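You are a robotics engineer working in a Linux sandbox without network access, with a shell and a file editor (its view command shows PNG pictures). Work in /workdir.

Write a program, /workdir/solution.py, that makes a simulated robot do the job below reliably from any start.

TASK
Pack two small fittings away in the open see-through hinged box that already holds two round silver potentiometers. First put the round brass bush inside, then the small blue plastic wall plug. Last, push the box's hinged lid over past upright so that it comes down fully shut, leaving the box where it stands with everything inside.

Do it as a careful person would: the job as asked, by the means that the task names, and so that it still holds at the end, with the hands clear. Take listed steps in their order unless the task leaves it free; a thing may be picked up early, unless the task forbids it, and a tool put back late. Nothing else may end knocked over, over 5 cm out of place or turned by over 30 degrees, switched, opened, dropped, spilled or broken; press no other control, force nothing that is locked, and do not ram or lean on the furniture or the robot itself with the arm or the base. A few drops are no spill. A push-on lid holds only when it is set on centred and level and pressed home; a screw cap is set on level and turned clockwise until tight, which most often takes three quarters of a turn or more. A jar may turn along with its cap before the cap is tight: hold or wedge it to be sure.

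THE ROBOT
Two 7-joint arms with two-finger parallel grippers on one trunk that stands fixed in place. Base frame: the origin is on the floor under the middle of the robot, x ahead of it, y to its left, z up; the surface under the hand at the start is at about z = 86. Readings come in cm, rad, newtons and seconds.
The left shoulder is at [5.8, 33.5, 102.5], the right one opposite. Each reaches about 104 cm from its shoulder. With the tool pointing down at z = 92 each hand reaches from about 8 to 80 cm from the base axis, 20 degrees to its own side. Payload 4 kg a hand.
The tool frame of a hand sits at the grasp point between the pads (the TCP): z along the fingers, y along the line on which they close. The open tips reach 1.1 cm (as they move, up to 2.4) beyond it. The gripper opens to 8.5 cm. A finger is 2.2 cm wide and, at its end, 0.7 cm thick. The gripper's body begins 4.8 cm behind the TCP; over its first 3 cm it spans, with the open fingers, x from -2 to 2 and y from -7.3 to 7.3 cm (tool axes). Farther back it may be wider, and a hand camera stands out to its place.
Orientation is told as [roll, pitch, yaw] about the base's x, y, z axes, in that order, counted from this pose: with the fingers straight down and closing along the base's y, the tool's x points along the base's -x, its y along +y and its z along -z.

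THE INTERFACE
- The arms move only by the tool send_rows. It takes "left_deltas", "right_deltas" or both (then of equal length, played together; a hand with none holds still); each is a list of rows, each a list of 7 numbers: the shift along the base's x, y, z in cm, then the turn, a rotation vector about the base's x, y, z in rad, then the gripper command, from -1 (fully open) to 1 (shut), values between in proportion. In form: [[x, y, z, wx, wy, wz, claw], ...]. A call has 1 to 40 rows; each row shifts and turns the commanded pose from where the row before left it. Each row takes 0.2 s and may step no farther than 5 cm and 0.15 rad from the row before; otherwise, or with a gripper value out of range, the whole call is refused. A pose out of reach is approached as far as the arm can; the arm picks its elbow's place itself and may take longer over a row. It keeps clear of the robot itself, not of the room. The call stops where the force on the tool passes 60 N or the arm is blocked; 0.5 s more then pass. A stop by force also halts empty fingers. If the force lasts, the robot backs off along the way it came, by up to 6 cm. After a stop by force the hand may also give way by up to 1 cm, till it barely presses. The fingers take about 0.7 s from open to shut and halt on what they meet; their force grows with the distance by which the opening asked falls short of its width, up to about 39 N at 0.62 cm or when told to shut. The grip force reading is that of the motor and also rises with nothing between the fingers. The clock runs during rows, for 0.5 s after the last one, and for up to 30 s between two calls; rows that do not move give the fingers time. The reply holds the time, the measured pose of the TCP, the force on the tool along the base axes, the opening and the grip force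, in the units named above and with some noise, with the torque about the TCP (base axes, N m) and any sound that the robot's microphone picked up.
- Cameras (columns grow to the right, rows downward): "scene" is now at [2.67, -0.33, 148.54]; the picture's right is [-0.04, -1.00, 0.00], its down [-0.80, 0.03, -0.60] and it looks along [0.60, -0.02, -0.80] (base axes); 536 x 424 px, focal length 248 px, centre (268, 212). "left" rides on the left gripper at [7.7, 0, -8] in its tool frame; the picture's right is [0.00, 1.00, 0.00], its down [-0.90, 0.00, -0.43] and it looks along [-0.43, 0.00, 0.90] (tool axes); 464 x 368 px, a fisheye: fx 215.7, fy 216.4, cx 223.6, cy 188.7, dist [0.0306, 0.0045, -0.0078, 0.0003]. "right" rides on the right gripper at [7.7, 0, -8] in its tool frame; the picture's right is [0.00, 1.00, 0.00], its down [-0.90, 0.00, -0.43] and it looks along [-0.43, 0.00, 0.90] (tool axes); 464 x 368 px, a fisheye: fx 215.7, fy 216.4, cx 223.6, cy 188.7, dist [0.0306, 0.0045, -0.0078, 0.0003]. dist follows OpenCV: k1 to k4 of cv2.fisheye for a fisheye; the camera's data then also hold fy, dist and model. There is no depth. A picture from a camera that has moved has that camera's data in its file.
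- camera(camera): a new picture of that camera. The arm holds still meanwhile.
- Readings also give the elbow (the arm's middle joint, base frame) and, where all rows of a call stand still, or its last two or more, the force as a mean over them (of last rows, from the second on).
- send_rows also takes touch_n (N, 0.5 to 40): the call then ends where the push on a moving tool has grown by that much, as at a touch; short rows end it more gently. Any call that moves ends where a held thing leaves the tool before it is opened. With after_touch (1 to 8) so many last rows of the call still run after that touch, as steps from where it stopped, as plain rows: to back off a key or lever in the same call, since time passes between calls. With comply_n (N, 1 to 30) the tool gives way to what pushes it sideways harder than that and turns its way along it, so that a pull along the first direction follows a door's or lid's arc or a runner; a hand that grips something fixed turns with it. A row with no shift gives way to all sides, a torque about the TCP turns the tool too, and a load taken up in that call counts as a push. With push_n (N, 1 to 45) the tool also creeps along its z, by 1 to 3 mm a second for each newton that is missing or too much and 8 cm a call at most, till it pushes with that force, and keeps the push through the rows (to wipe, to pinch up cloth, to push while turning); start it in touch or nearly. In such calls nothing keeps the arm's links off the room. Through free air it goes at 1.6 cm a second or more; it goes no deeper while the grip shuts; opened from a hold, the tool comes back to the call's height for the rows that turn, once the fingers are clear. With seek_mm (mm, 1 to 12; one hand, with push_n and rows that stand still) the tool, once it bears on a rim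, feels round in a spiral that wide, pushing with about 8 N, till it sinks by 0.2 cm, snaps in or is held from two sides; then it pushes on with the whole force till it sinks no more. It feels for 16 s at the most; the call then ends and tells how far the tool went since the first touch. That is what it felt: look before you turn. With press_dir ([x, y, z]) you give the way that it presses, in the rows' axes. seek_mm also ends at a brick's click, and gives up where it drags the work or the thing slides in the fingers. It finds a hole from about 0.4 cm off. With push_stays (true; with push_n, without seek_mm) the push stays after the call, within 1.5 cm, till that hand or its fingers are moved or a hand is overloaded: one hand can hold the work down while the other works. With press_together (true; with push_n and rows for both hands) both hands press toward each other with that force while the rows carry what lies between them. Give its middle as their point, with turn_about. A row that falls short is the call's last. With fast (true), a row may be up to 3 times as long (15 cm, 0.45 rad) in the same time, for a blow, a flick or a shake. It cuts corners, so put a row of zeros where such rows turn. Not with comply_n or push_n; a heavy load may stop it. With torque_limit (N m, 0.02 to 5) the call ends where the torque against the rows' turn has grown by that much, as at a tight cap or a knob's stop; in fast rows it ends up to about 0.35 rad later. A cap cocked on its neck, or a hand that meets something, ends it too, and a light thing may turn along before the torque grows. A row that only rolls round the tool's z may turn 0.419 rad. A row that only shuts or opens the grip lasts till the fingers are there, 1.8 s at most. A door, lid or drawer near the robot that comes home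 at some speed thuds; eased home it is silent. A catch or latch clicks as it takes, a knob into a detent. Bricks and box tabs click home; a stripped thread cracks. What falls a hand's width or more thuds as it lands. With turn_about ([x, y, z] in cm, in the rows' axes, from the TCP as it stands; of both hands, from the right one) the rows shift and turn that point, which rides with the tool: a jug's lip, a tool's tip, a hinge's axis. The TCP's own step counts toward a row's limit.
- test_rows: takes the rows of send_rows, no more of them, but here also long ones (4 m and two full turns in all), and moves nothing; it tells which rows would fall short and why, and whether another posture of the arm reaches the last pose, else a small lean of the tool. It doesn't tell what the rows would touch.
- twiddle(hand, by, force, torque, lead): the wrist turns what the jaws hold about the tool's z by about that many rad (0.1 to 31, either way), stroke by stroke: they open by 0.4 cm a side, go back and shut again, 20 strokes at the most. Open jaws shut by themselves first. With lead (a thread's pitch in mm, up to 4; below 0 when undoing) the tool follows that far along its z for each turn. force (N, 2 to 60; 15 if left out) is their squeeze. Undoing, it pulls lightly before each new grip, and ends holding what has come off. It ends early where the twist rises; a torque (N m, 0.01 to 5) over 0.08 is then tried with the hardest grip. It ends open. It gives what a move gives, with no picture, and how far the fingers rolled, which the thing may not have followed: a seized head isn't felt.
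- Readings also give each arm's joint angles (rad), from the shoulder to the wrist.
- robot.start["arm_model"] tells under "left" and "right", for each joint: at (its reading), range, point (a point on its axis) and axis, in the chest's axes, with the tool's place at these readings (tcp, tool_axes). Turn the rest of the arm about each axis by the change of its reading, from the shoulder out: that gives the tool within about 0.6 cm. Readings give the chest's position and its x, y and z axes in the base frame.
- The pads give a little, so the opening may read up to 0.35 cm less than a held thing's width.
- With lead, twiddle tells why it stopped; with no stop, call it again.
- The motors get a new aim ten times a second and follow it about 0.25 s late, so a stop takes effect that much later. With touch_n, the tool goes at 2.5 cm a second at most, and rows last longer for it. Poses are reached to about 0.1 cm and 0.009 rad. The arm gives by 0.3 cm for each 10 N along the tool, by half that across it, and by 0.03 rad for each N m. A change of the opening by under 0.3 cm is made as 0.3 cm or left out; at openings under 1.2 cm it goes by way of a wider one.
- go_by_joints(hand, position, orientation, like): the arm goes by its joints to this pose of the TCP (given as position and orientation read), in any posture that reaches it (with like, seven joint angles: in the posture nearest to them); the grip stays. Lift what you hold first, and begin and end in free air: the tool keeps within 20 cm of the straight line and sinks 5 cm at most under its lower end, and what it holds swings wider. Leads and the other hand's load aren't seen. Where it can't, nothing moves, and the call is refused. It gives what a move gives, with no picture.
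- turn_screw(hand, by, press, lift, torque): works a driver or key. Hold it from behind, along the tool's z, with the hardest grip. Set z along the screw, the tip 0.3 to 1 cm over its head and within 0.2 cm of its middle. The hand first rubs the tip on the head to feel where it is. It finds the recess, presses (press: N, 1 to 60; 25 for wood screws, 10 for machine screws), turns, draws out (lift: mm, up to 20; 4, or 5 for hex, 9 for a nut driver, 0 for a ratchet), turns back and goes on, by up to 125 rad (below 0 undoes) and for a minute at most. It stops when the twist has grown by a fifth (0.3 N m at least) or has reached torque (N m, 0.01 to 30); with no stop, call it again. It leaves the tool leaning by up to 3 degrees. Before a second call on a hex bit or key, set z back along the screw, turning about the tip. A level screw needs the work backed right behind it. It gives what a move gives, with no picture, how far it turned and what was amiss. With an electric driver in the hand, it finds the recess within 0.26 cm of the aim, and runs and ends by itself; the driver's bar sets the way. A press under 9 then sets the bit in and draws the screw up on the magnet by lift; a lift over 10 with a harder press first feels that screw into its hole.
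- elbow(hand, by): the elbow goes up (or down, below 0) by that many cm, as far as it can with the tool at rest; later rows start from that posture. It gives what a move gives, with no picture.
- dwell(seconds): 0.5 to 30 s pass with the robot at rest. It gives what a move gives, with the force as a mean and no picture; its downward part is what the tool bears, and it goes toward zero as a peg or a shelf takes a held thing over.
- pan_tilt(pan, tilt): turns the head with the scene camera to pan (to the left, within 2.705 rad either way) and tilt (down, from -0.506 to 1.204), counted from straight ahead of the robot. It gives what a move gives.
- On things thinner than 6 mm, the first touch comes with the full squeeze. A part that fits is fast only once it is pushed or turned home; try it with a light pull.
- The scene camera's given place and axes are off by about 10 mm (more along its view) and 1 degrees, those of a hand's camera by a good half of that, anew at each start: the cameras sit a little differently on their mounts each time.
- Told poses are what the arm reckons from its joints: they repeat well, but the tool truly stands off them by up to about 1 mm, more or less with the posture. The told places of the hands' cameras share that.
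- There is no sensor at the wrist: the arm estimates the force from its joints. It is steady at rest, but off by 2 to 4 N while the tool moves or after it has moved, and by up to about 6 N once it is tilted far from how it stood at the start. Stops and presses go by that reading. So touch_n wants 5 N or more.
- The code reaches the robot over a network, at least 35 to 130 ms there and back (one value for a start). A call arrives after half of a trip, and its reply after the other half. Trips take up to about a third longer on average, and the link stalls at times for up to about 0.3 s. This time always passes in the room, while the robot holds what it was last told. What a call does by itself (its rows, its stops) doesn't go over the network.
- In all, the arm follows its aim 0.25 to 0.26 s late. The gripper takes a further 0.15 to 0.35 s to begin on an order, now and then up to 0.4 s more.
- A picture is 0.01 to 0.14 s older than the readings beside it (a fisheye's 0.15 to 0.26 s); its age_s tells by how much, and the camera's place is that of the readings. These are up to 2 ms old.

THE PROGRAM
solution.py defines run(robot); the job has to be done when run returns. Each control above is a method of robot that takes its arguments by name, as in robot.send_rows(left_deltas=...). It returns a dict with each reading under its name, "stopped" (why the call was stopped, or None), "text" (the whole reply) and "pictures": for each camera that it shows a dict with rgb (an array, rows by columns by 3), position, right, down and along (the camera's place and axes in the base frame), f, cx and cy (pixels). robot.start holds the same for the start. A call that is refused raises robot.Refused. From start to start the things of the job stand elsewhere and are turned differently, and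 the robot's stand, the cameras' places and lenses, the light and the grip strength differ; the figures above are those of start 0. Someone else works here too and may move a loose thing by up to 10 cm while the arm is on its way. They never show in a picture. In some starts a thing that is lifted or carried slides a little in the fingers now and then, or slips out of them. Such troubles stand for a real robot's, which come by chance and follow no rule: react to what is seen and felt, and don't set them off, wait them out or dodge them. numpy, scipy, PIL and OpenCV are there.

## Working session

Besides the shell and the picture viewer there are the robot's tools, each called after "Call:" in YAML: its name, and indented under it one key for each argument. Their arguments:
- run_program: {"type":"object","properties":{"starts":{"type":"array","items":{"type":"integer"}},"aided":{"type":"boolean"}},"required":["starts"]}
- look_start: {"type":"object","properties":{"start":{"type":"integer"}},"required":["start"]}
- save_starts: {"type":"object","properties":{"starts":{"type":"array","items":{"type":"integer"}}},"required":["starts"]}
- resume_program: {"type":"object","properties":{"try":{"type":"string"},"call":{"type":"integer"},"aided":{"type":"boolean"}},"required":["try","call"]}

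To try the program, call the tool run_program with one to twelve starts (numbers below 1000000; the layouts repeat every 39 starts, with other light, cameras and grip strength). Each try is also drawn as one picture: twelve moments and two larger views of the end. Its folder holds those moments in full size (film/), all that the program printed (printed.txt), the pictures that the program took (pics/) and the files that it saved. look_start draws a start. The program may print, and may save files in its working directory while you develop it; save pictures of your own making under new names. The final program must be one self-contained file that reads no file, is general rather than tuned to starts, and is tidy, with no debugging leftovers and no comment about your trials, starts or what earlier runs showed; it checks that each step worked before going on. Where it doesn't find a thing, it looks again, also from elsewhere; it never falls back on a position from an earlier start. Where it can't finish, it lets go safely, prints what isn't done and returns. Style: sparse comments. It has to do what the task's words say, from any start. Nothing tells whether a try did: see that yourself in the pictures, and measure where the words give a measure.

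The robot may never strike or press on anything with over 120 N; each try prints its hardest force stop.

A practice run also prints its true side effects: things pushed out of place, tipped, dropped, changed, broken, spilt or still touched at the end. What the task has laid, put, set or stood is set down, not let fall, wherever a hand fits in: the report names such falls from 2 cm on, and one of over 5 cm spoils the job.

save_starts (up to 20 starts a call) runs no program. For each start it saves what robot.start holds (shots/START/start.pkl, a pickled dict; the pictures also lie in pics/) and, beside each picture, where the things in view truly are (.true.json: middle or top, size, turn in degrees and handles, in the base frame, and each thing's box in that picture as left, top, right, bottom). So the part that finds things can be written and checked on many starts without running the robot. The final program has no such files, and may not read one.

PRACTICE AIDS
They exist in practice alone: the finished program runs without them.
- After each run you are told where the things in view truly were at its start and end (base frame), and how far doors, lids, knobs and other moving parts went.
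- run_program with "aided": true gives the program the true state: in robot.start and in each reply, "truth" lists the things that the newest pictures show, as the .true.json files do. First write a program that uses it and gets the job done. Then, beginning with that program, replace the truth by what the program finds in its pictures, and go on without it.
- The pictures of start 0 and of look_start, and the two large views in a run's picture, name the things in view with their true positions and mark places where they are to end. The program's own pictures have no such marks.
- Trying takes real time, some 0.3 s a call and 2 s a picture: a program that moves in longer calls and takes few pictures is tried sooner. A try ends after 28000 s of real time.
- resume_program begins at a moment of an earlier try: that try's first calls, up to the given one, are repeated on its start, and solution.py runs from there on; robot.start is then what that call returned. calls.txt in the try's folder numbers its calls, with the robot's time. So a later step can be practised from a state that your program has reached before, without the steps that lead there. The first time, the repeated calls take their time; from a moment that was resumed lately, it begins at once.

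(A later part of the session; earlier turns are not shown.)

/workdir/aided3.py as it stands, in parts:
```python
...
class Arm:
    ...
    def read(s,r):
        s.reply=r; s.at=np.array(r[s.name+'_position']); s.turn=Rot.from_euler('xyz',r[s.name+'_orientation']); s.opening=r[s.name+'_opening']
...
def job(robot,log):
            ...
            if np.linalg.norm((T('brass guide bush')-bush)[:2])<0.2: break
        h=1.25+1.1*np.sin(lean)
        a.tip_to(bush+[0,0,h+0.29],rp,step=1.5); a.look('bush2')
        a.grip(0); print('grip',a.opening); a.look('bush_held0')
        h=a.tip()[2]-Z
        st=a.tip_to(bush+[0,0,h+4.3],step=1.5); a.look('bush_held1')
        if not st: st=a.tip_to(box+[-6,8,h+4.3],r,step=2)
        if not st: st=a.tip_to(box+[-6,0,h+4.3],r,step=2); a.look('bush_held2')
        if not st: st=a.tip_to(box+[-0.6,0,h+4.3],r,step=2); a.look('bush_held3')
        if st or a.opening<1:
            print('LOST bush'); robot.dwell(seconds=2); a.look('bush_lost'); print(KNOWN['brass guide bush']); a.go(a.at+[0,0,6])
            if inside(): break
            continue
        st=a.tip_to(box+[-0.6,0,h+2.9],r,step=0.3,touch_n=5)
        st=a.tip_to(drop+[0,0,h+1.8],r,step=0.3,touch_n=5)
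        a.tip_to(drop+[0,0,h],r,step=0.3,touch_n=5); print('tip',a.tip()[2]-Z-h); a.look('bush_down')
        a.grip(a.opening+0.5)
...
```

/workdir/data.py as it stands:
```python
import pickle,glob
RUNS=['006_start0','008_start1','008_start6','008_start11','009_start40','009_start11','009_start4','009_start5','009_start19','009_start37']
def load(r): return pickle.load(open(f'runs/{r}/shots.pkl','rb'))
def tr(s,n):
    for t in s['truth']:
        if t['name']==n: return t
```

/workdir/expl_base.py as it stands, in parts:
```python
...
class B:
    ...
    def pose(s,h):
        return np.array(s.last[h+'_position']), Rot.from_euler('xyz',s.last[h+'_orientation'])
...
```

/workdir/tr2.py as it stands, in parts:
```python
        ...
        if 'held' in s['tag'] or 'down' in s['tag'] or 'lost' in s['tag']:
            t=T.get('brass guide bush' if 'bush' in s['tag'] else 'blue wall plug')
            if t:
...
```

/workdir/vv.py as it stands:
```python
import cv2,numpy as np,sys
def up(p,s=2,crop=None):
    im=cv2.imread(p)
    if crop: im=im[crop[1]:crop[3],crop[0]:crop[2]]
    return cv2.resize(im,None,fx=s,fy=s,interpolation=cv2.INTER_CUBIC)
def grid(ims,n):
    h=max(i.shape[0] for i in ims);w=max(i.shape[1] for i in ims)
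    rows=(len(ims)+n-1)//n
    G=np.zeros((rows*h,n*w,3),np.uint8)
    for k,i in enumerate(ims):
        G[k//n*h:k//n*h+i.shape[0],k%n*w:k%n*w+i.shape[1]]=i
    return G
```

```bash
cd /workdir && cat > see.py <<'E'
import itertools

import cv2
import numpy as np
from scipy.optimize import least_squares
from scipy.spatial.transform import Rotation as Rot

UP = np.array([0.0, 0.0, 1.0])
DOWN_POSE = Rot.from_rotvec([0, np.pi, 0])


def tip_len(width):
    """How far the finger tips reach beyond the TCP at this opening."""
    return np.sqrt(5.75 ** 2 - (width / 2 - 0.57) ** 2) - 3.31


class View:
    """A hand camera's picture, with the mount's error taken out of its pose."""

    def __init__(self, pic, at, turn, opening, mount):
        self.pic = pic
        self.rgb = pic['rgb'].astype(np.float32)
        self.tool = at, turn * DOWN_POSE, opening
        self.focal = np.array([pic['f'], pic['fy']])
        self.middle = np.array([pic['cx'], pic['cy']])
        self.set_mount(mount)
        self.clear = self.unhidden()

    def set_mount(self, mount):
        told = np.array([self.pic[k] for k in ('right', 'down', 'along')])
        self.origin = self.pic['position'] + mount[:3] @ told
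        self.axes = Rot.from_rotvec(mount[3:]).as_matrix().T @ told

    def bend(self, angle):
        return angle * np.polyval([*self.pic['dist'][::-1], 1.0], angle ** 2)

    def pixels(self, points):
        q = (points - self.origin) @ self.axes.T
        r = np.hypot(q[..., 0], q[..., 1]) + 1e-9
        angle = np.minimum(np.arctan2(r, q[..., 2]), 1.5)
        return self.middle + self.focal * q[..., :2] * (self.bend(angle) / r)[..., None]

    def rays(self, pixels):
        p = (pixels - self.middle) / self.focal
        r = np.hypot(p[..., 0], p[..., 1]) + 1e-9
        angle = r
        for _ in range(5):
            angle = angle + r - self.bend(angle)
        return np.dstack([p * (np.sin(angle) / r)[..., None], np.cos(angle)][:0] or [0]) if False else \
            np.concatenate([p * (np.sin(angle) / r)[..., None], np.cos(angle)[..., None]], -1) @ self.axes

    def on_level(self, pixels, z):
        d = self.rays(pixels)
        return self.origin + d * (z - self.origin[2]) / d[..., 2:]

    def sample(self, image, points):
        p = self.pixels(points).astype(np.float32)
        return cv2.remap(image, p[..., 0], p[..., 1], cv2.INTER_LINEAR)

    def cover(self, mask, points, value):
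        cv2.fillConvexPoly(mask, cv2.convexHull(np.round(self.pixels(points)).astype(np.int32)), value)

    def unhidden(self):
        """1 where the picture shows the room, 0 on the gripper and outside the lens' circle."""
        at, turn, opening = self.tool
        mask = np.zeros(self.rgb.shape[:2], np.uint8)
        cv2.circle(mask, tuple(self.middle.astype(int).tolist()), int(1.08 * self.focal[0]), 1, -1)
        inner, tip = opening / 2, tip_len(opening)
        for side in (-1, 1):
            cuts = [(tip, inner, inner + 0.8, 1.15), (tip - 3.7, inner, inner + 1.8, 1.3),
                    (tip - 4.5, inner - 1.0, inner + 3.2, 1.8), (-6.5, 0, 7.5, 2.2), (-9, 0, 8, 3.6)]
            for pair in zip(cuts, cuts[1:]):
                corners = [(x, side * y, z) for z, y0, y1, w in pair for y in (y0, y1) for x in (-w, w)]
                self.cover(mask, at + turn.apply(corners), 0)
        return cv2.erode(mask, np.ones((7, 7), np.uint8), borderValue=0).astype(np.float32)


def lattice(centre, half, step):
    """Points of a level square; rows run along x, columns along y."""
    ticks = np.arange(-half, half + step / 2, step)
    x, y = np.meshgrid(ticks, ticks, indexing='ij')
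    return centre + np.dstack([x, y, 0 * x])


def peak_shift(a, b, c):
    return 0.5 * (a - c) / min(a - 2 * b + c, -1e-9)


def table_matches(first, second, centre, reach):
    """Pixel pairs at which two views show the same bit of the table's grain."""
    step, half = 0.1, 18
    grid = lattice(centre, 22, step)
    plans, usable = [], []
    for view in (first, second):
        blue = view.sample(view.rgb[..., 2].copy(), grid)
        grey = view.sample(view.rgb.mean(2), grid)
        level = cv2.GaussianBlur(blue, (0, 0), 10) + 5
        plans.append(cv2.GaussianBlur(blue, (0, 0), 1) / level)
        good = (view.sample(view.clear, grid) > 0.99) & (grey > 0.45 * np.percentile(grey, 80))
        usable.append(cv2.blur(good.astype(np.float32), (2 * half + 1, 2 * half + 1)) > 0.995)
    pairs, edge = [], half + reach
    for i, j in itertools.product(range(edge, len(grid) - edge, 20), repeat=2):
        if not (usable[0][i, j] and usable[1][i, j]):
            continue
        fit = cv2.matchTemplate(plans[1][i - edge:i + edge + 1, j - edge:j + edge + 1],
                                plans[0][i - half:i + half + 1, j - half:j + half + 1], cv2.TM_CCOEFF_NORMED)
        m, n = np.unravel_index(fit.argmax(), fit.shape)
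        if fit[m, n] > 0.7 and 0 < min(m, n) and max(m, n) < 2 * reach:
            shift = [m - reach + peak_shift(*fit[m - 1:m + 2, n]), n - reach + peak_shift(*fit[m, n - 1:n + 2]), 0]
            pairs.append([first.pixels(grid[i, j]), second.pixels(grid[i, j] + step * np.array(shift))])
    return np.array(pairs).reshape(-1, 2, 2)


def fit_mount(views, centre):
    """The camera's offset on its mount that makes the views agree on the table's grain."""
    mount = np.zeros(6)
    for reach in (20, 4):
        links = [(a, b, table_matches(a, b, centre, reach)) for a, b in itertools.combinations(views, 2)]

        def misfit(m):
            for view in views:
                view.set_mount(m)
            gaps = [(a.on_level(p[:, 0], centre[2]) - b.on_level(p[:, 1], centre[2]))[:, :2] for a, b, p in links]
            return np.concatenate([np.concatenate(gaps).ravel() / 0.04, m[:3] / 0.5, m[3:] / 0.01])

        mount = least_squares(misfit, mount, loss='soft_l1', x_scale=[1, 1, 1, 0.02, 0.02, 0.02]).x
        spread = 0.04 * np.median(np.abs(misfit(mount)))
    return mount, [len(p) for _, _, p in links], spread
E
python3 - <<'E'
import re
s=open('/workdir/see.py').read()
s=s.replace("""return np.dstack([p * (np.sin(angle) / r)[..., None], np.cos(angle)][:0] or [0]) if False else \\
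            np.concatenate(""","return np.concatenate(")
open('/workdir/see.py','w').write(s)
E
cat >> data.py <<'E'
import numpy as np
from scipy.spatial.transform import Rotation as Rot
def mk(s,mount=None):
    from see import View
    return View(s['pic'],s['at'],Rot.from_rotvec(s['turn']),s['opening'],np.zeros(6) if mount is None else mount)
E
cat > c1.py <<'E'
from data import *
from see import *
import time,pickle
from vv import grid
M={}
for r in RUNS:
    L=load(r)
    for h in('left','right'):
        S=[s for s in L if s['hand']==h and s['tag'].startswith('cal')]
        if not S: continue
        t=time.time()
        V=[mk(s) for s in S]
        b=np.array(tr(S[0],'clear parts box')['centre']); b[2]=86
        m,n,sp=fit_mount(V,b+[-6,0,0]); M[r,h]=m
        print(r,h,np.round(m[:3],2),np.round(np.degrees(m[3:]),2),n,round(sp,3),round(time.time()-t,2))
pickle.dump(M,open('mounts.pkl','wb'))
L=load('009_start4'); ims=[]
for s in L:
    if s['tag'] in('cal1','bush1','bush_held2','plug1','plug_held3','lid0','lid2') :
        v=mk(s,M['009_start4',s['hand']]); im=v.rgb.copy(); im[...,0]+=80*(1-v.clear); ims.append(np.clip(im,0,255).astype(np.uint8)[...,::-1])
cv2.imwrite('v/a.png',grid(ims,4))
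E
python3 c1.py
```

```text
006_start0 left [-0.33  0.4   0.66] [-0.12  0.54 -0.17] [174, 96, 102] 0.02 1.82
006_start0 right [ 0.13 -0.29 -1.11] [ 0.57 -0.51 -0.31] [179, 118, 134] 0.012 1.49
008_start1 right [ 0.14 -0.08 -0.62] [ 0.62 -0.26 -0.61] [175, 114, 131] 0.012 1.58
008_start6 left [-0.41 -0.6  -0.91] [-0.39 -0.3  -0.14] [180, 94, 105] 0.029 1.28
008_start6 right [ 0.09  0.27 -0.25] [-0.3   0.15 -0.05] [168, 110, 120] 0.012 1.3
008_start11 left [ 0.33 -0.2   0.66] [-1.07  0.85 -0.72] [167, 95, 93] 0.042 1.32
009_start40 right [-0.12 -0.31  0.3 ] [-0.66 -0.32  0.45] [172, 106, 114] 0.013 1.48
009_start11 left [ 0.67 -0.2   0.68] [-0.96  0.2  -0.44] [164, 94, 91] 0.017 1.39
009_start4 left [-0.1   0.23 -0.57] [ 0.11  0.02 -0.09] [177, 101, 108] 0.01 1.13
009_start4 right [0.11 0.23 0.08] [-0.6  -0.41 -0.44] [169, 111, 114] 0.01 1.33
009_start5 right [ 0.88  0.08 -0.  ] [-0.34  0.24 -0.13] [156, 102, 106] 0.014 1.38
009_start19 left [ 0.68  0.22 -0.43] [-0.02 -0.11  0.36] [175, 94, 102] 0.011 1.25
009_start37 left [-0.26  0.34 -0.73] [ 0.34 -0.29  0.44] [181, 99, 107] 0.009 1.34
009_start37 right [-0.39  0.17  0.33] [ 0.2  -0.23 -0.27] [169, 113, 113] 0.01 1.41
```

View /workdir/v/a.png

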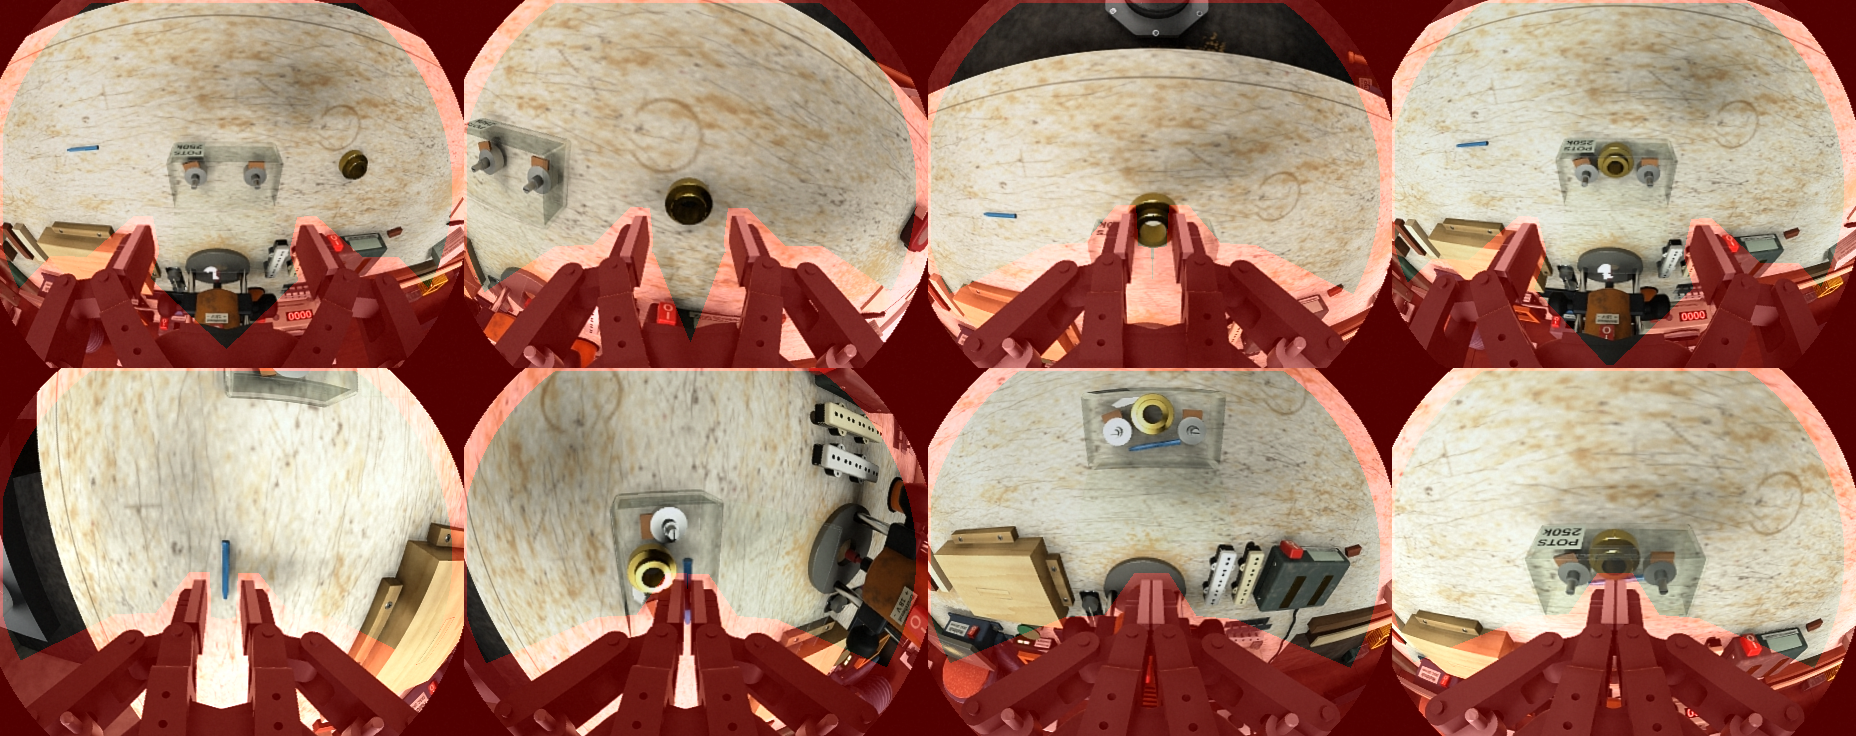

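```bash
cd /workdir && cat > c2.py <<'E'
from data import *
from see import *
from vv import grid
M=pickle.load(open('mounts.pkl','rb'))
def ring(c,r,h): 
    a=np.linspace(0,2*np.pi,32,endpoint=False); return np.c_[c[0]+r*np.cos(a),c[1]+r*np.sin(a),86+h+0*a]
ims=[]
for r in RUNS:
    L=load(r)
    for s in L:
        if s['tag'] in('cal1','bush0','bush1','bush_in','plug_in') and (r,s['hand']) in M and tr(s,'brass guide bush') and len(ims)<60:
            v=mk(s,M[r,s['hand']]); c=np.array(tr(s,'brass guide bush')['centre']); h0=c[2]-86.9
            P=v.pixels(np.r_[ring(c,1.7,h0),ring(c,1.7,h0+1.17),ring(c,1.2,h0+1.8)])
            m=P.mean(0); k=180/(np.ptp(P[:,0])*1.6); A=np.array([[k,0,90-k*m[0]],[0,k,90-k*m[1]]])
            im=cv2.warpAffine(s['pic']['rgb'],A,(180,180),flags=cv2.INTER_CUBIC)[...,::-1].copy()
            H=cv2.convexHull(np.round(P*k+A[:,2]).astype(np.int32))
            for p in H[:,0]: im[p[1],p[0]]=(0,0,255)
            cv2.putText(im,r[4:]+s['tag'],(2,12),0,0.4,(255,0,0),1); ims.append(im)
cv2.imwrite('v/a.png',grid(ims,10))
E
python3 c2.py
```

```text
(no output)
```

View /workdir/v/a.png

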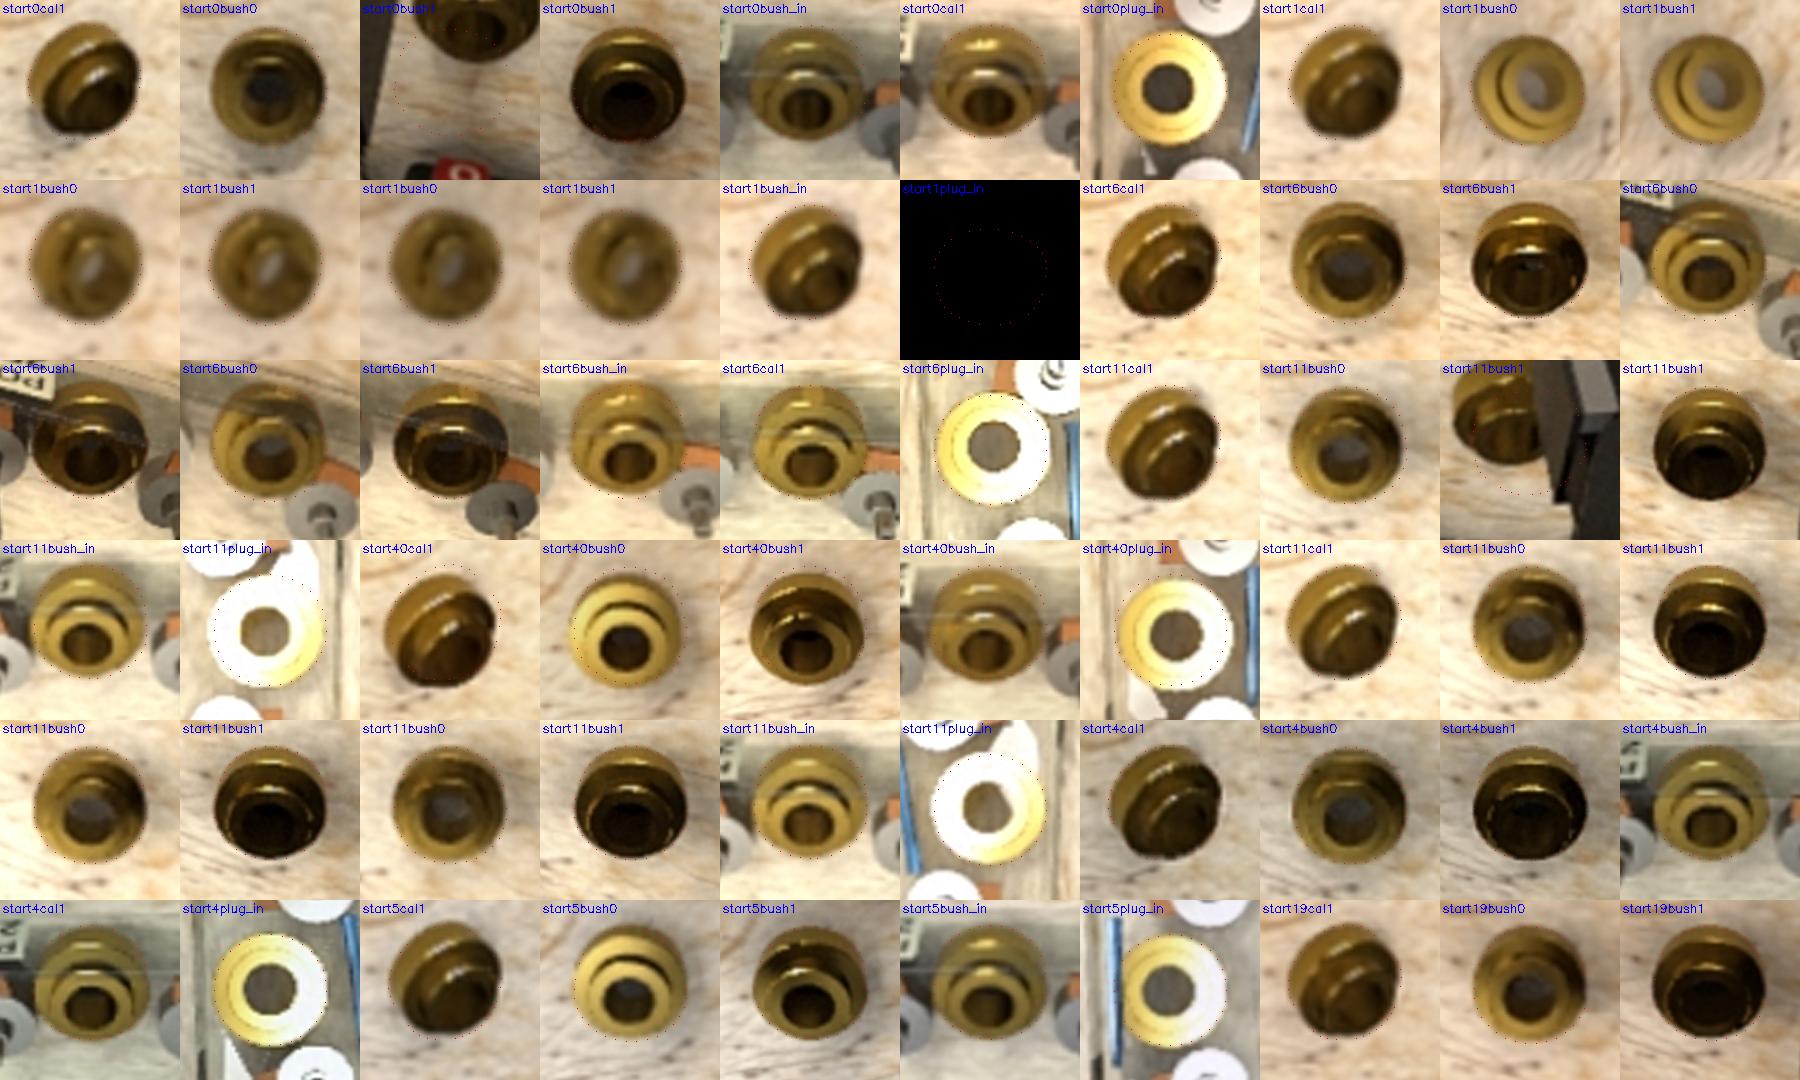

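```bash
cd /workdir && cat > c3.py <<'E'
from data import *
from see import *
from vv import grid
M=pickle.load(open('mounts.pkl','rb'))
ims=[]
for r,h in [('009_start4','left'),('009_start37','right'),('009_start5','right'),('009_start11','left')]:
    L=load(r)
    for s in L:
        if s['tag'] in('cal0','cal1','cal2') and s['hand']==h:
            v=mk(s,M[r,s['hand']]); c=np.array(tr(s,'clear parts box')['centre']); c[2]=86
            C=np.array([[u,w,z] for u in(-3.1,3.1) for w in(-5.25,5.25) for z in (0,3.6)]+[[3.1+6.6*.5,w,3.7+6.6*.866] for w in(-5.25,5.25)])+c
            P=v.pixels(C)
            m=(P.max(0)+P.min(0))/2; k=440/(np.ptp(P,axis=0).max()*1.15); A=np.array([[k,0,300-k*m[0]],[0,k,220-k*m[1]]])
            im=cv2.warpAffine(s['pic']['rgb'],A,(600,440),flags=cv2.INTER_CUBIC)[...,::-1].copy()
            for p in np.round(P*k+A[:,2]).astype(int): cv2.circle(im,tuple(map(int,p)),2,(0,0,255),-1)
            cv2.putText(im,r[4:]+s['tag'],(2,12),0,0.4,(255,0,0),1); ims.append(im)
cv2.imwrite('v/a.png',grid(ims,3))
E
python3 c3.py
```

```text
(no output)
```

View /workdir/v/a.png

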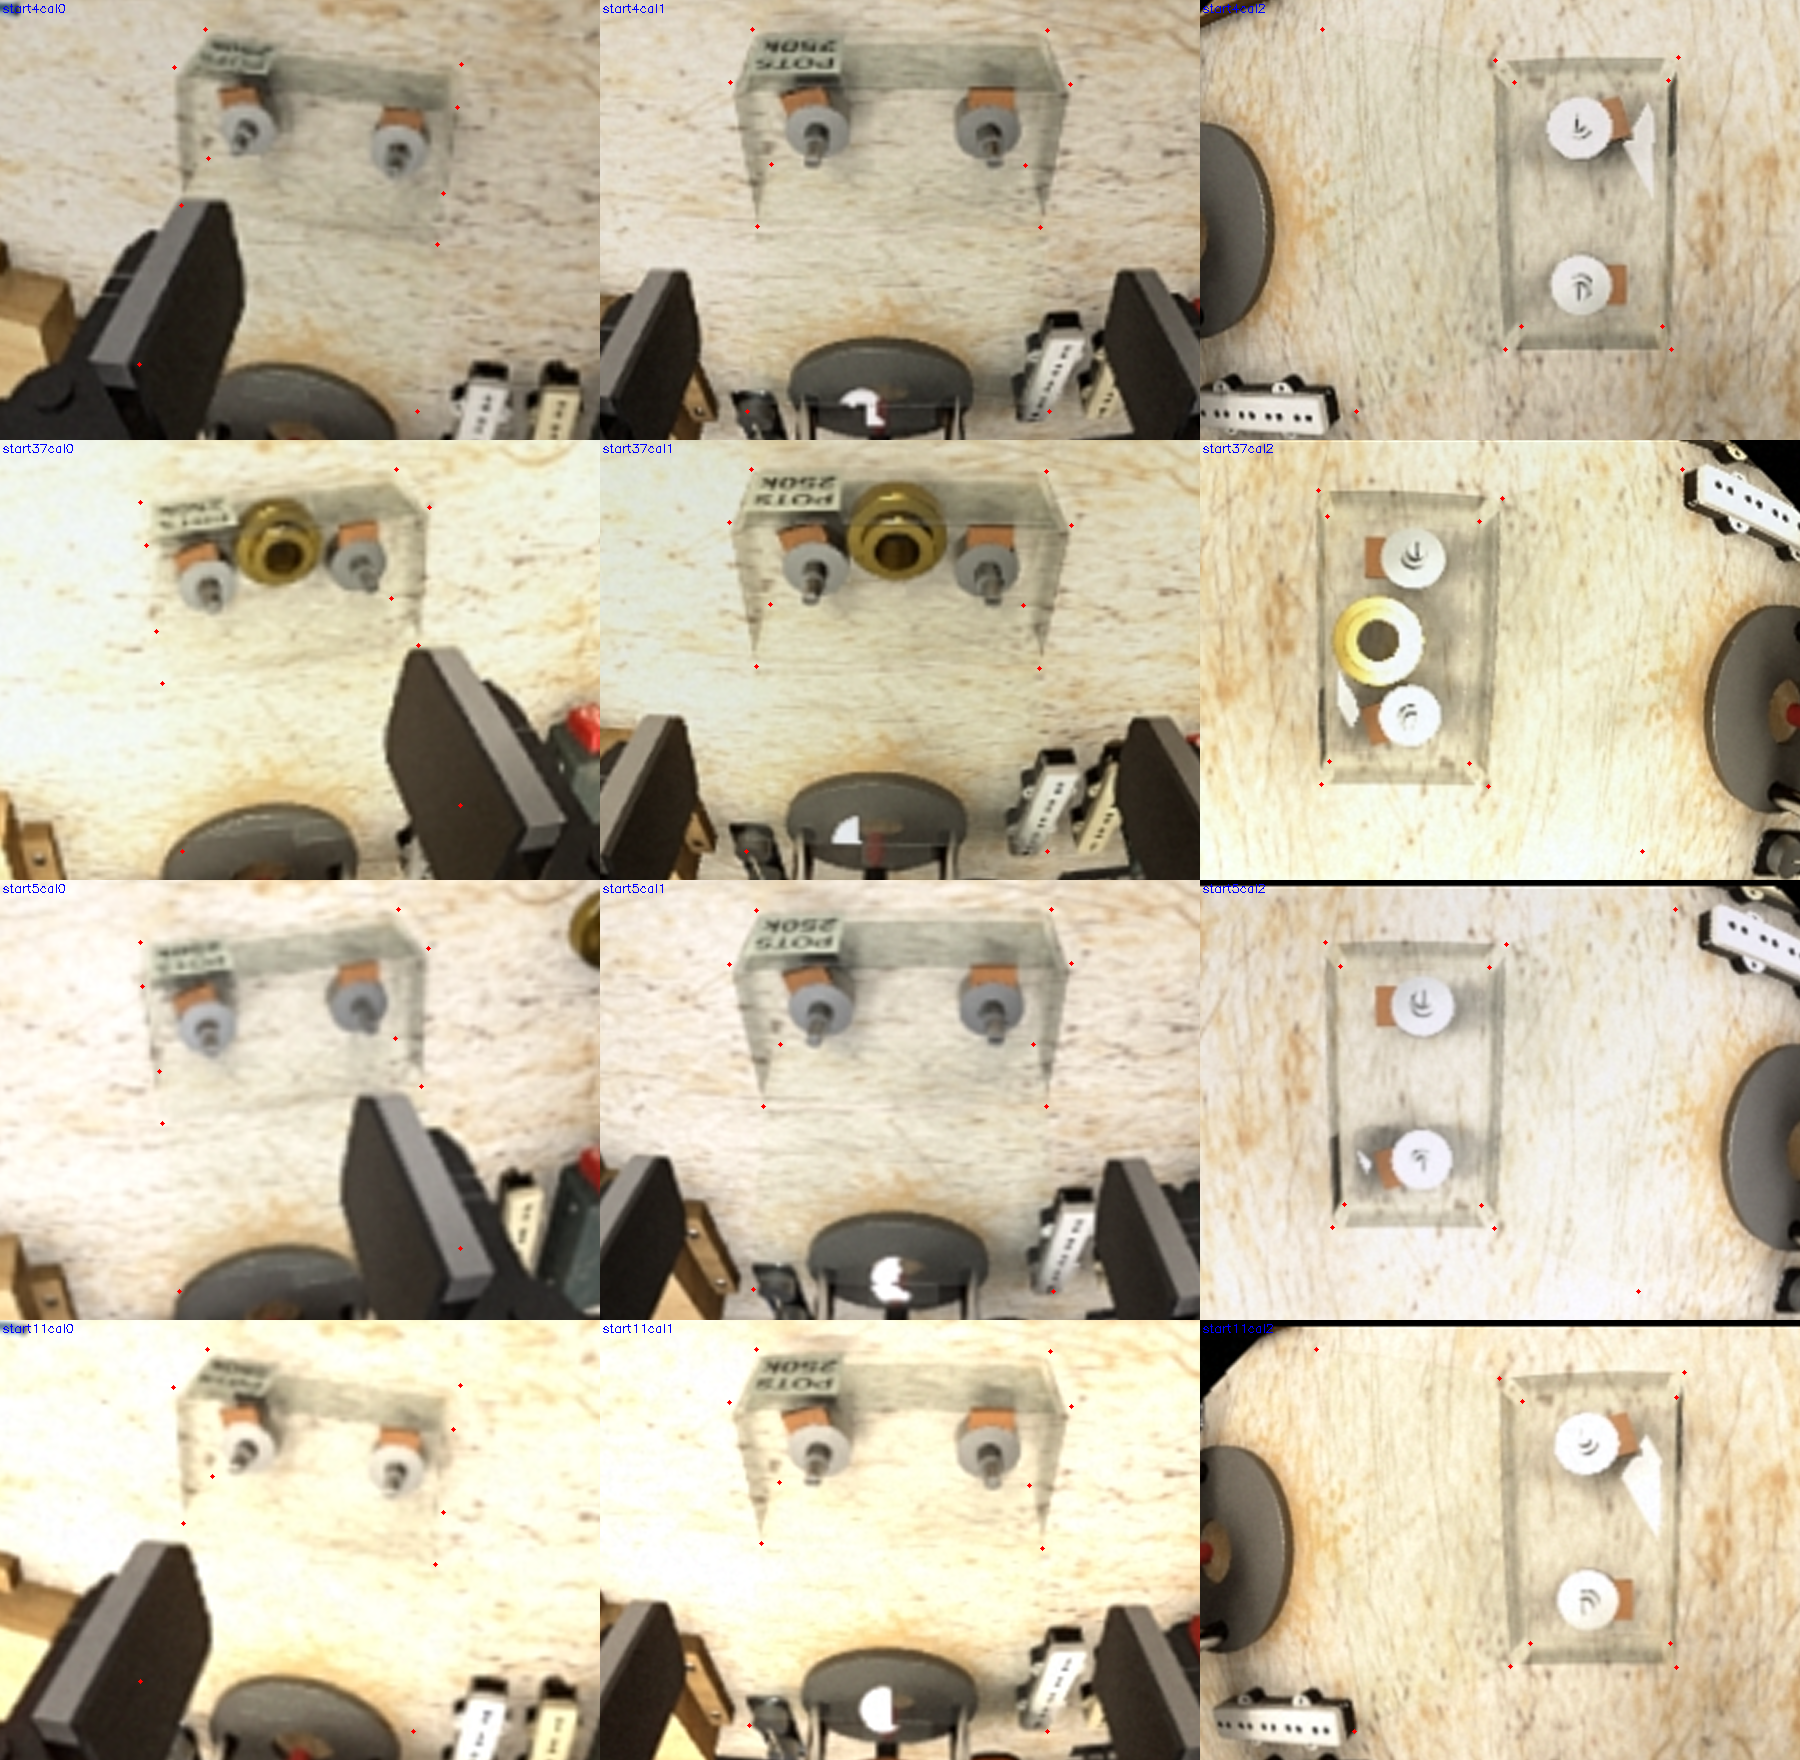

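```bash
cd /workdir && cat > c4.py <<'E'
from data import *
from see import *
import matplotlib; matplotlib.use('Agg'); import matplotlib.pyplot as plt
M=pickle.load(open('mounts.pkl','rb'))
tags=['cal0','cal1','cal2','bush_held3']
fig,ax=plt.subplots(len(tags),4,figsize=(18,12))
d=np.arange(-1.2,1.0,0.03)
for r in RUNS:
    L=load(r)
    for s in L:
        if s['tag'] in tags and r not in('008_start11',):
            v=mk(s,M[r,s['hand']]); t=tr(s,'clear parts box'); c=np.array(t['centre']); c[2]=86
            if abs(t['yaw']+90)>0.5: continue
            for k,(n,half,ln) in enumerate([((-1,0),3.1,4.6),((1,0),3.1,4.6),((0,1),5.25,2.5),((0,-1),5.25,2.5)]):
                n=np.array([*n,0.]); e=np.cross(UP,n)
                h=0 if (v.origin-c)@n>half else 3.6
                P=c+h*UP+(half+d[:,None,None])*n+np.linspace(-ln,ln,60)[None,:,None]*e
                I=v.sample(v.rgb,P)[...,0]; ok=v.sample(v.clear,P).min(0)>0.99
                if ok.sum()<10: continue
                p=np.median(I[:,ok],axis=1); ax[tags.index(s['tag']),k].plot(d,p/p[-15:].mean(),'r' if h==0 else 'b',lw=.7)
for i,t in enumerate(tags):
    for k,n in enumerate(['front','back','left','right']): ax[i,k].set_title(t+' '+n); ax[i,k].grid(); ax[i,k].set_ylim(0.5,1.1)
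plt.tight_layout(); plt.savefig('v/a.png',dpi=90)
E
python3 c4.py
```

```text
Traceback (most recent call last):
  File "/workdir/c4.py", line 3, in <module>
    import matplotlib; matplotlib.use('Agg'); import matplotlib.pyplot as plt
    ^^^^^^^^^^^^^^^^^
ModuleNotFoundError: No module named 'matplotlib'
```

View /workdir/v/a.png

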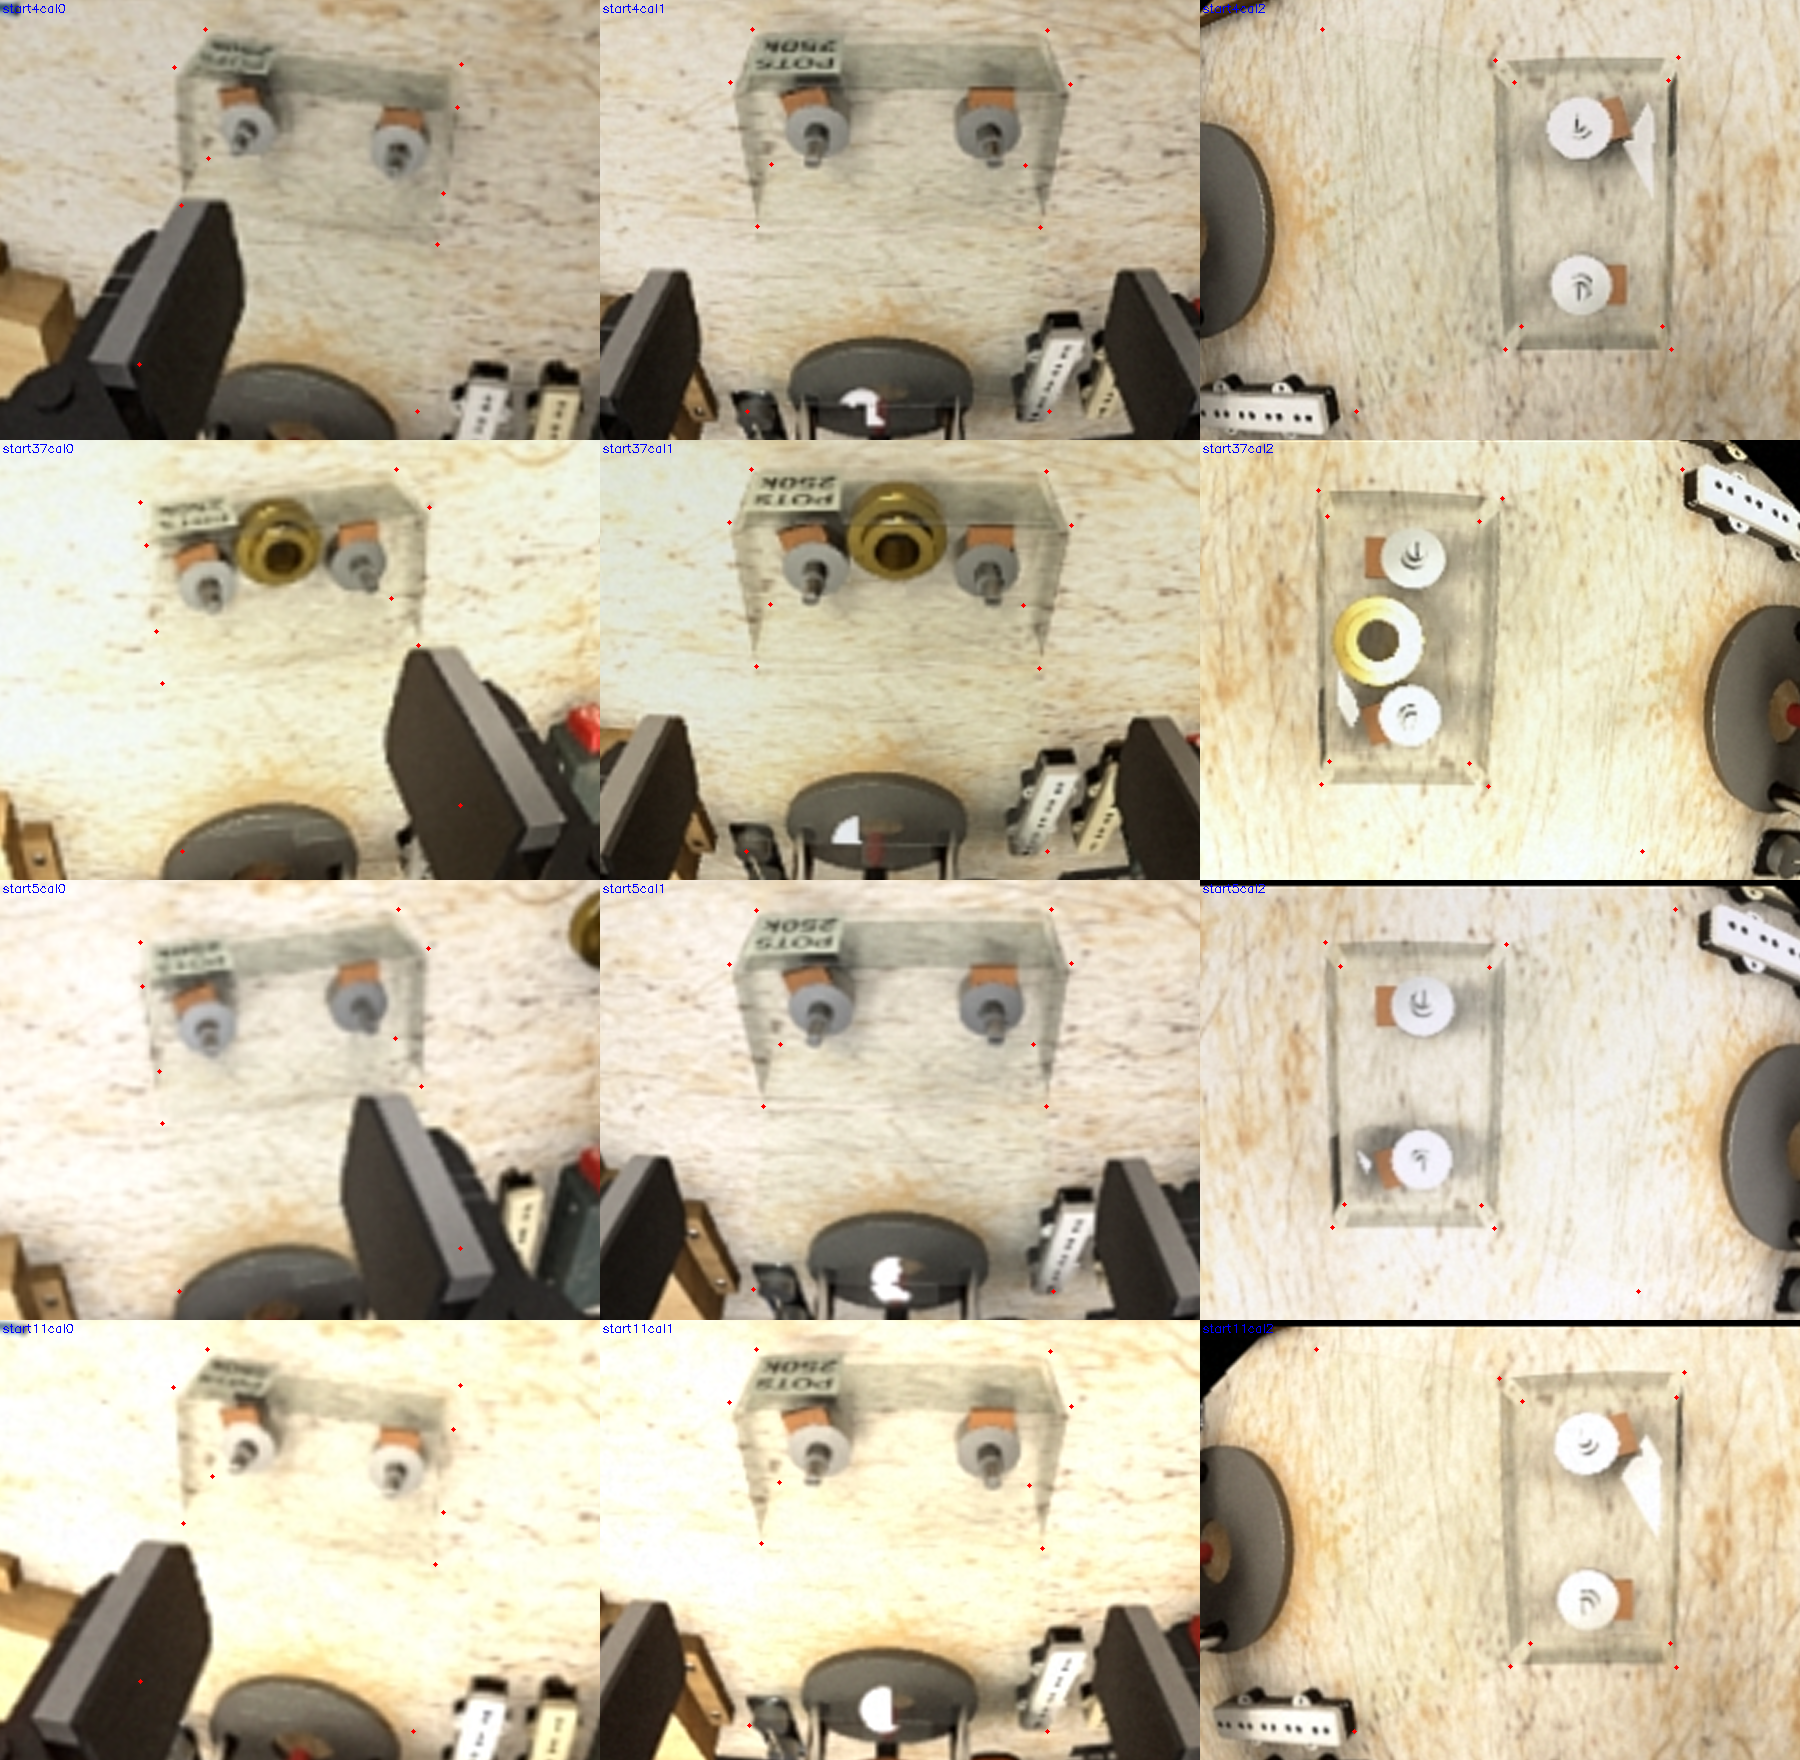

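```bash
cd /workdir && cat > c4.py <<'E'
from data import *
from see import *
from vv import grid
M=pickle.load(open('mounts.pkl','rb'))
tags=['cal0','cal1','cal2','bush_held3']
d=np.arange(-1.2,1.0,0.03)
X=lambda d:(d+1.2)/2.2*360; Y=lambda p:(1.1-p)/0.6*220
ax=[[np.full((220,360,3),255,np.uint8) for k in range(4)] for t in tags]
for i,t in enumerate(tags):
    for k,n in enumerate(['front','back','left','right']):
        for g in np.arange(-1.2,1,0.2): cv2.line(ax[i][k],(int(X(g)),0),(int(X(g)),220),(0,0,0) if abs(g)<.01 else (220,220,220))
        for g in np.arange(0.5,1.1,0.1): cv2.line(ax[i][k],(0,int(Y(g))),(360,int(Y(g))),(220,220,220))
        cv2.putText(ax[i][k],t+' '+n,(200,200),0,0.5,(0,0,0))
for r in RUNS:
    L=load(r)
    for s in L:
        if s['tag'] in tags and r not in('008_start11',):
            v=mk(s,M[r,s['hand']]); t=tr(s,'clear parts box'); c=np.array(t['centre']); c[2]=86
            if abs(t['yaw']+90)>0.5: continue
            for k,(n,half,ln) in enumerate([((-1,0),3.1,4.6),((1,0),3.1,4.6),((0,1),5.25,2.5),((0,-1),5.25,2.5)]):
                n=np.array([*n,0.]); e=np.cross(UP,n)
                h=0 if (v.origin-c)@n>half else 3.6
                P=c+h*UP+(half+d[:,None,None])*n+np.linspace(-ln,ln,60)[None,:,None]*e
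                I=v.sample(v.rgb,P)[...,:].mean(-1); ok=v.sample(v.clear,P).min(0)>0.99
                if ok.sum()<10: continue
                p=np.median(I[:,ok],axis=1); p/=p[-15:].mean()
                cv2.polylines(ax[tags.index(s['tag'])][k],[np.c_[X(d),Y(p)].astype(np.int32)],False,(0,0,255) if h==0 else (255,0,0),1,cv2.LINE_AA)
cv2.imwrite('v/a.png',grid(sum(ax,[]),4))
E
python3 c4.py
```

```text
(no output)
```

View /workdir/v/a.png

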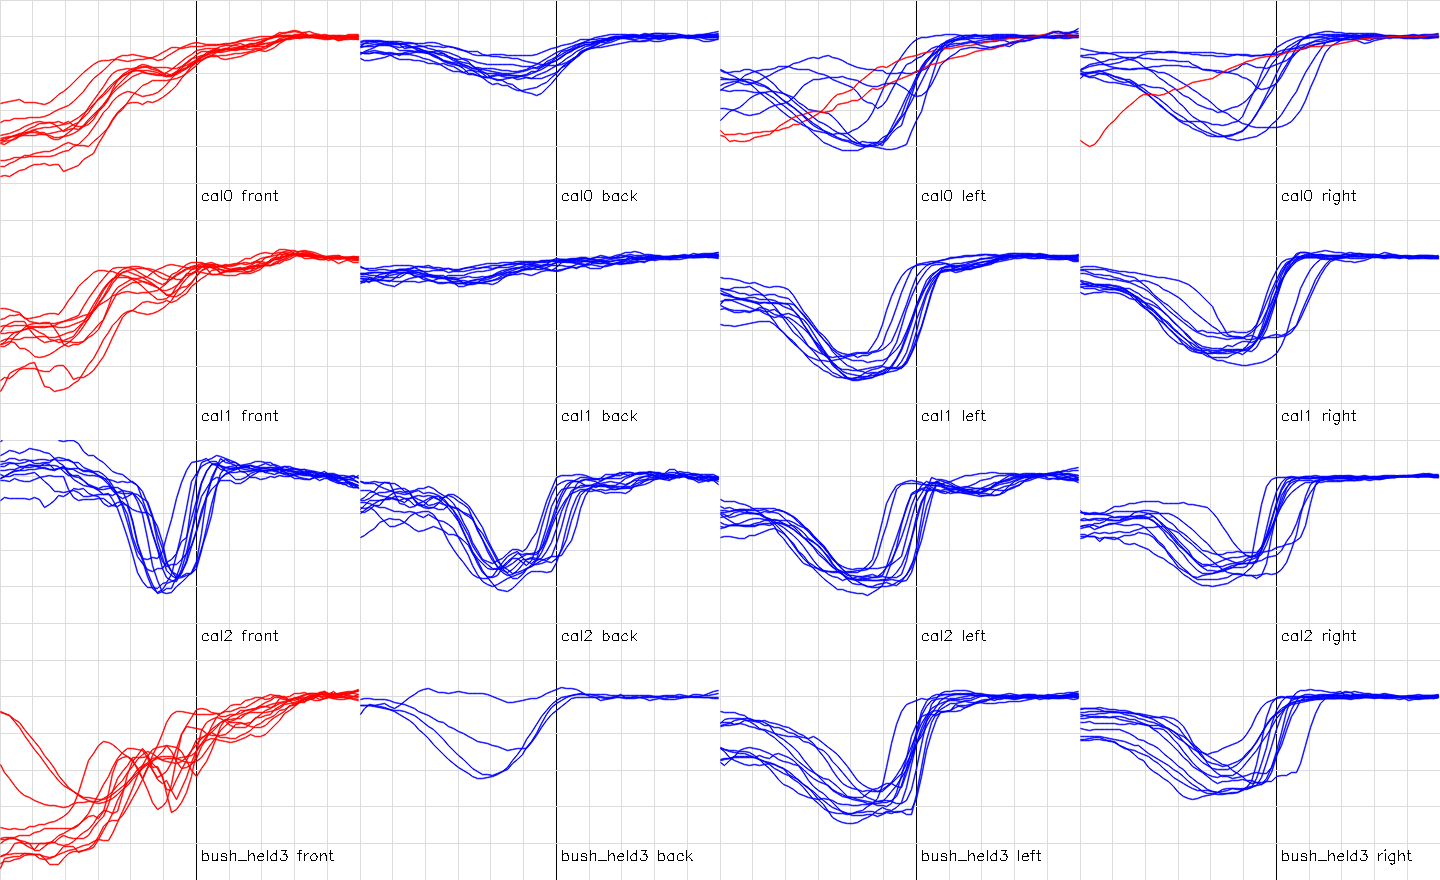

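```bash
cd /workdir && sed -e "s/h=0 if (v.origin-c)@n>half else 3.6/out=(v.origin-c)@n>half; h=3.6/; s/(0,0,255) if h==0/(0,0,255) if out/; s/tags=\['cal0','cal1','cal2','bush_held3'\]/tags=['cal1','bush_held2','bush_held3','plug_held2','plug_held3','plug_in']/; s/p\/=p\[-15:\].mean()/p\/=p.max()/" c4.py > c5.py && python3 c5.py && cat > c6.py <<'E'
from data import *
from see import *
from vv import grid
M=pickle.load(open('mounts.pkl','rb'))
ims=[]
for r in ['009_start4','009_start19','009_start40']:
    for s in load(r):
        if s['tag'] in('bush_held3','plug_held2','plug_held3','plug_rel'):
            ims.append(s['pic']['rgb'][...,::-1])
cv2.imwrite('v/b.png',grid(ims,4))
E
python3 c6.py
```

```text
(no output)
```

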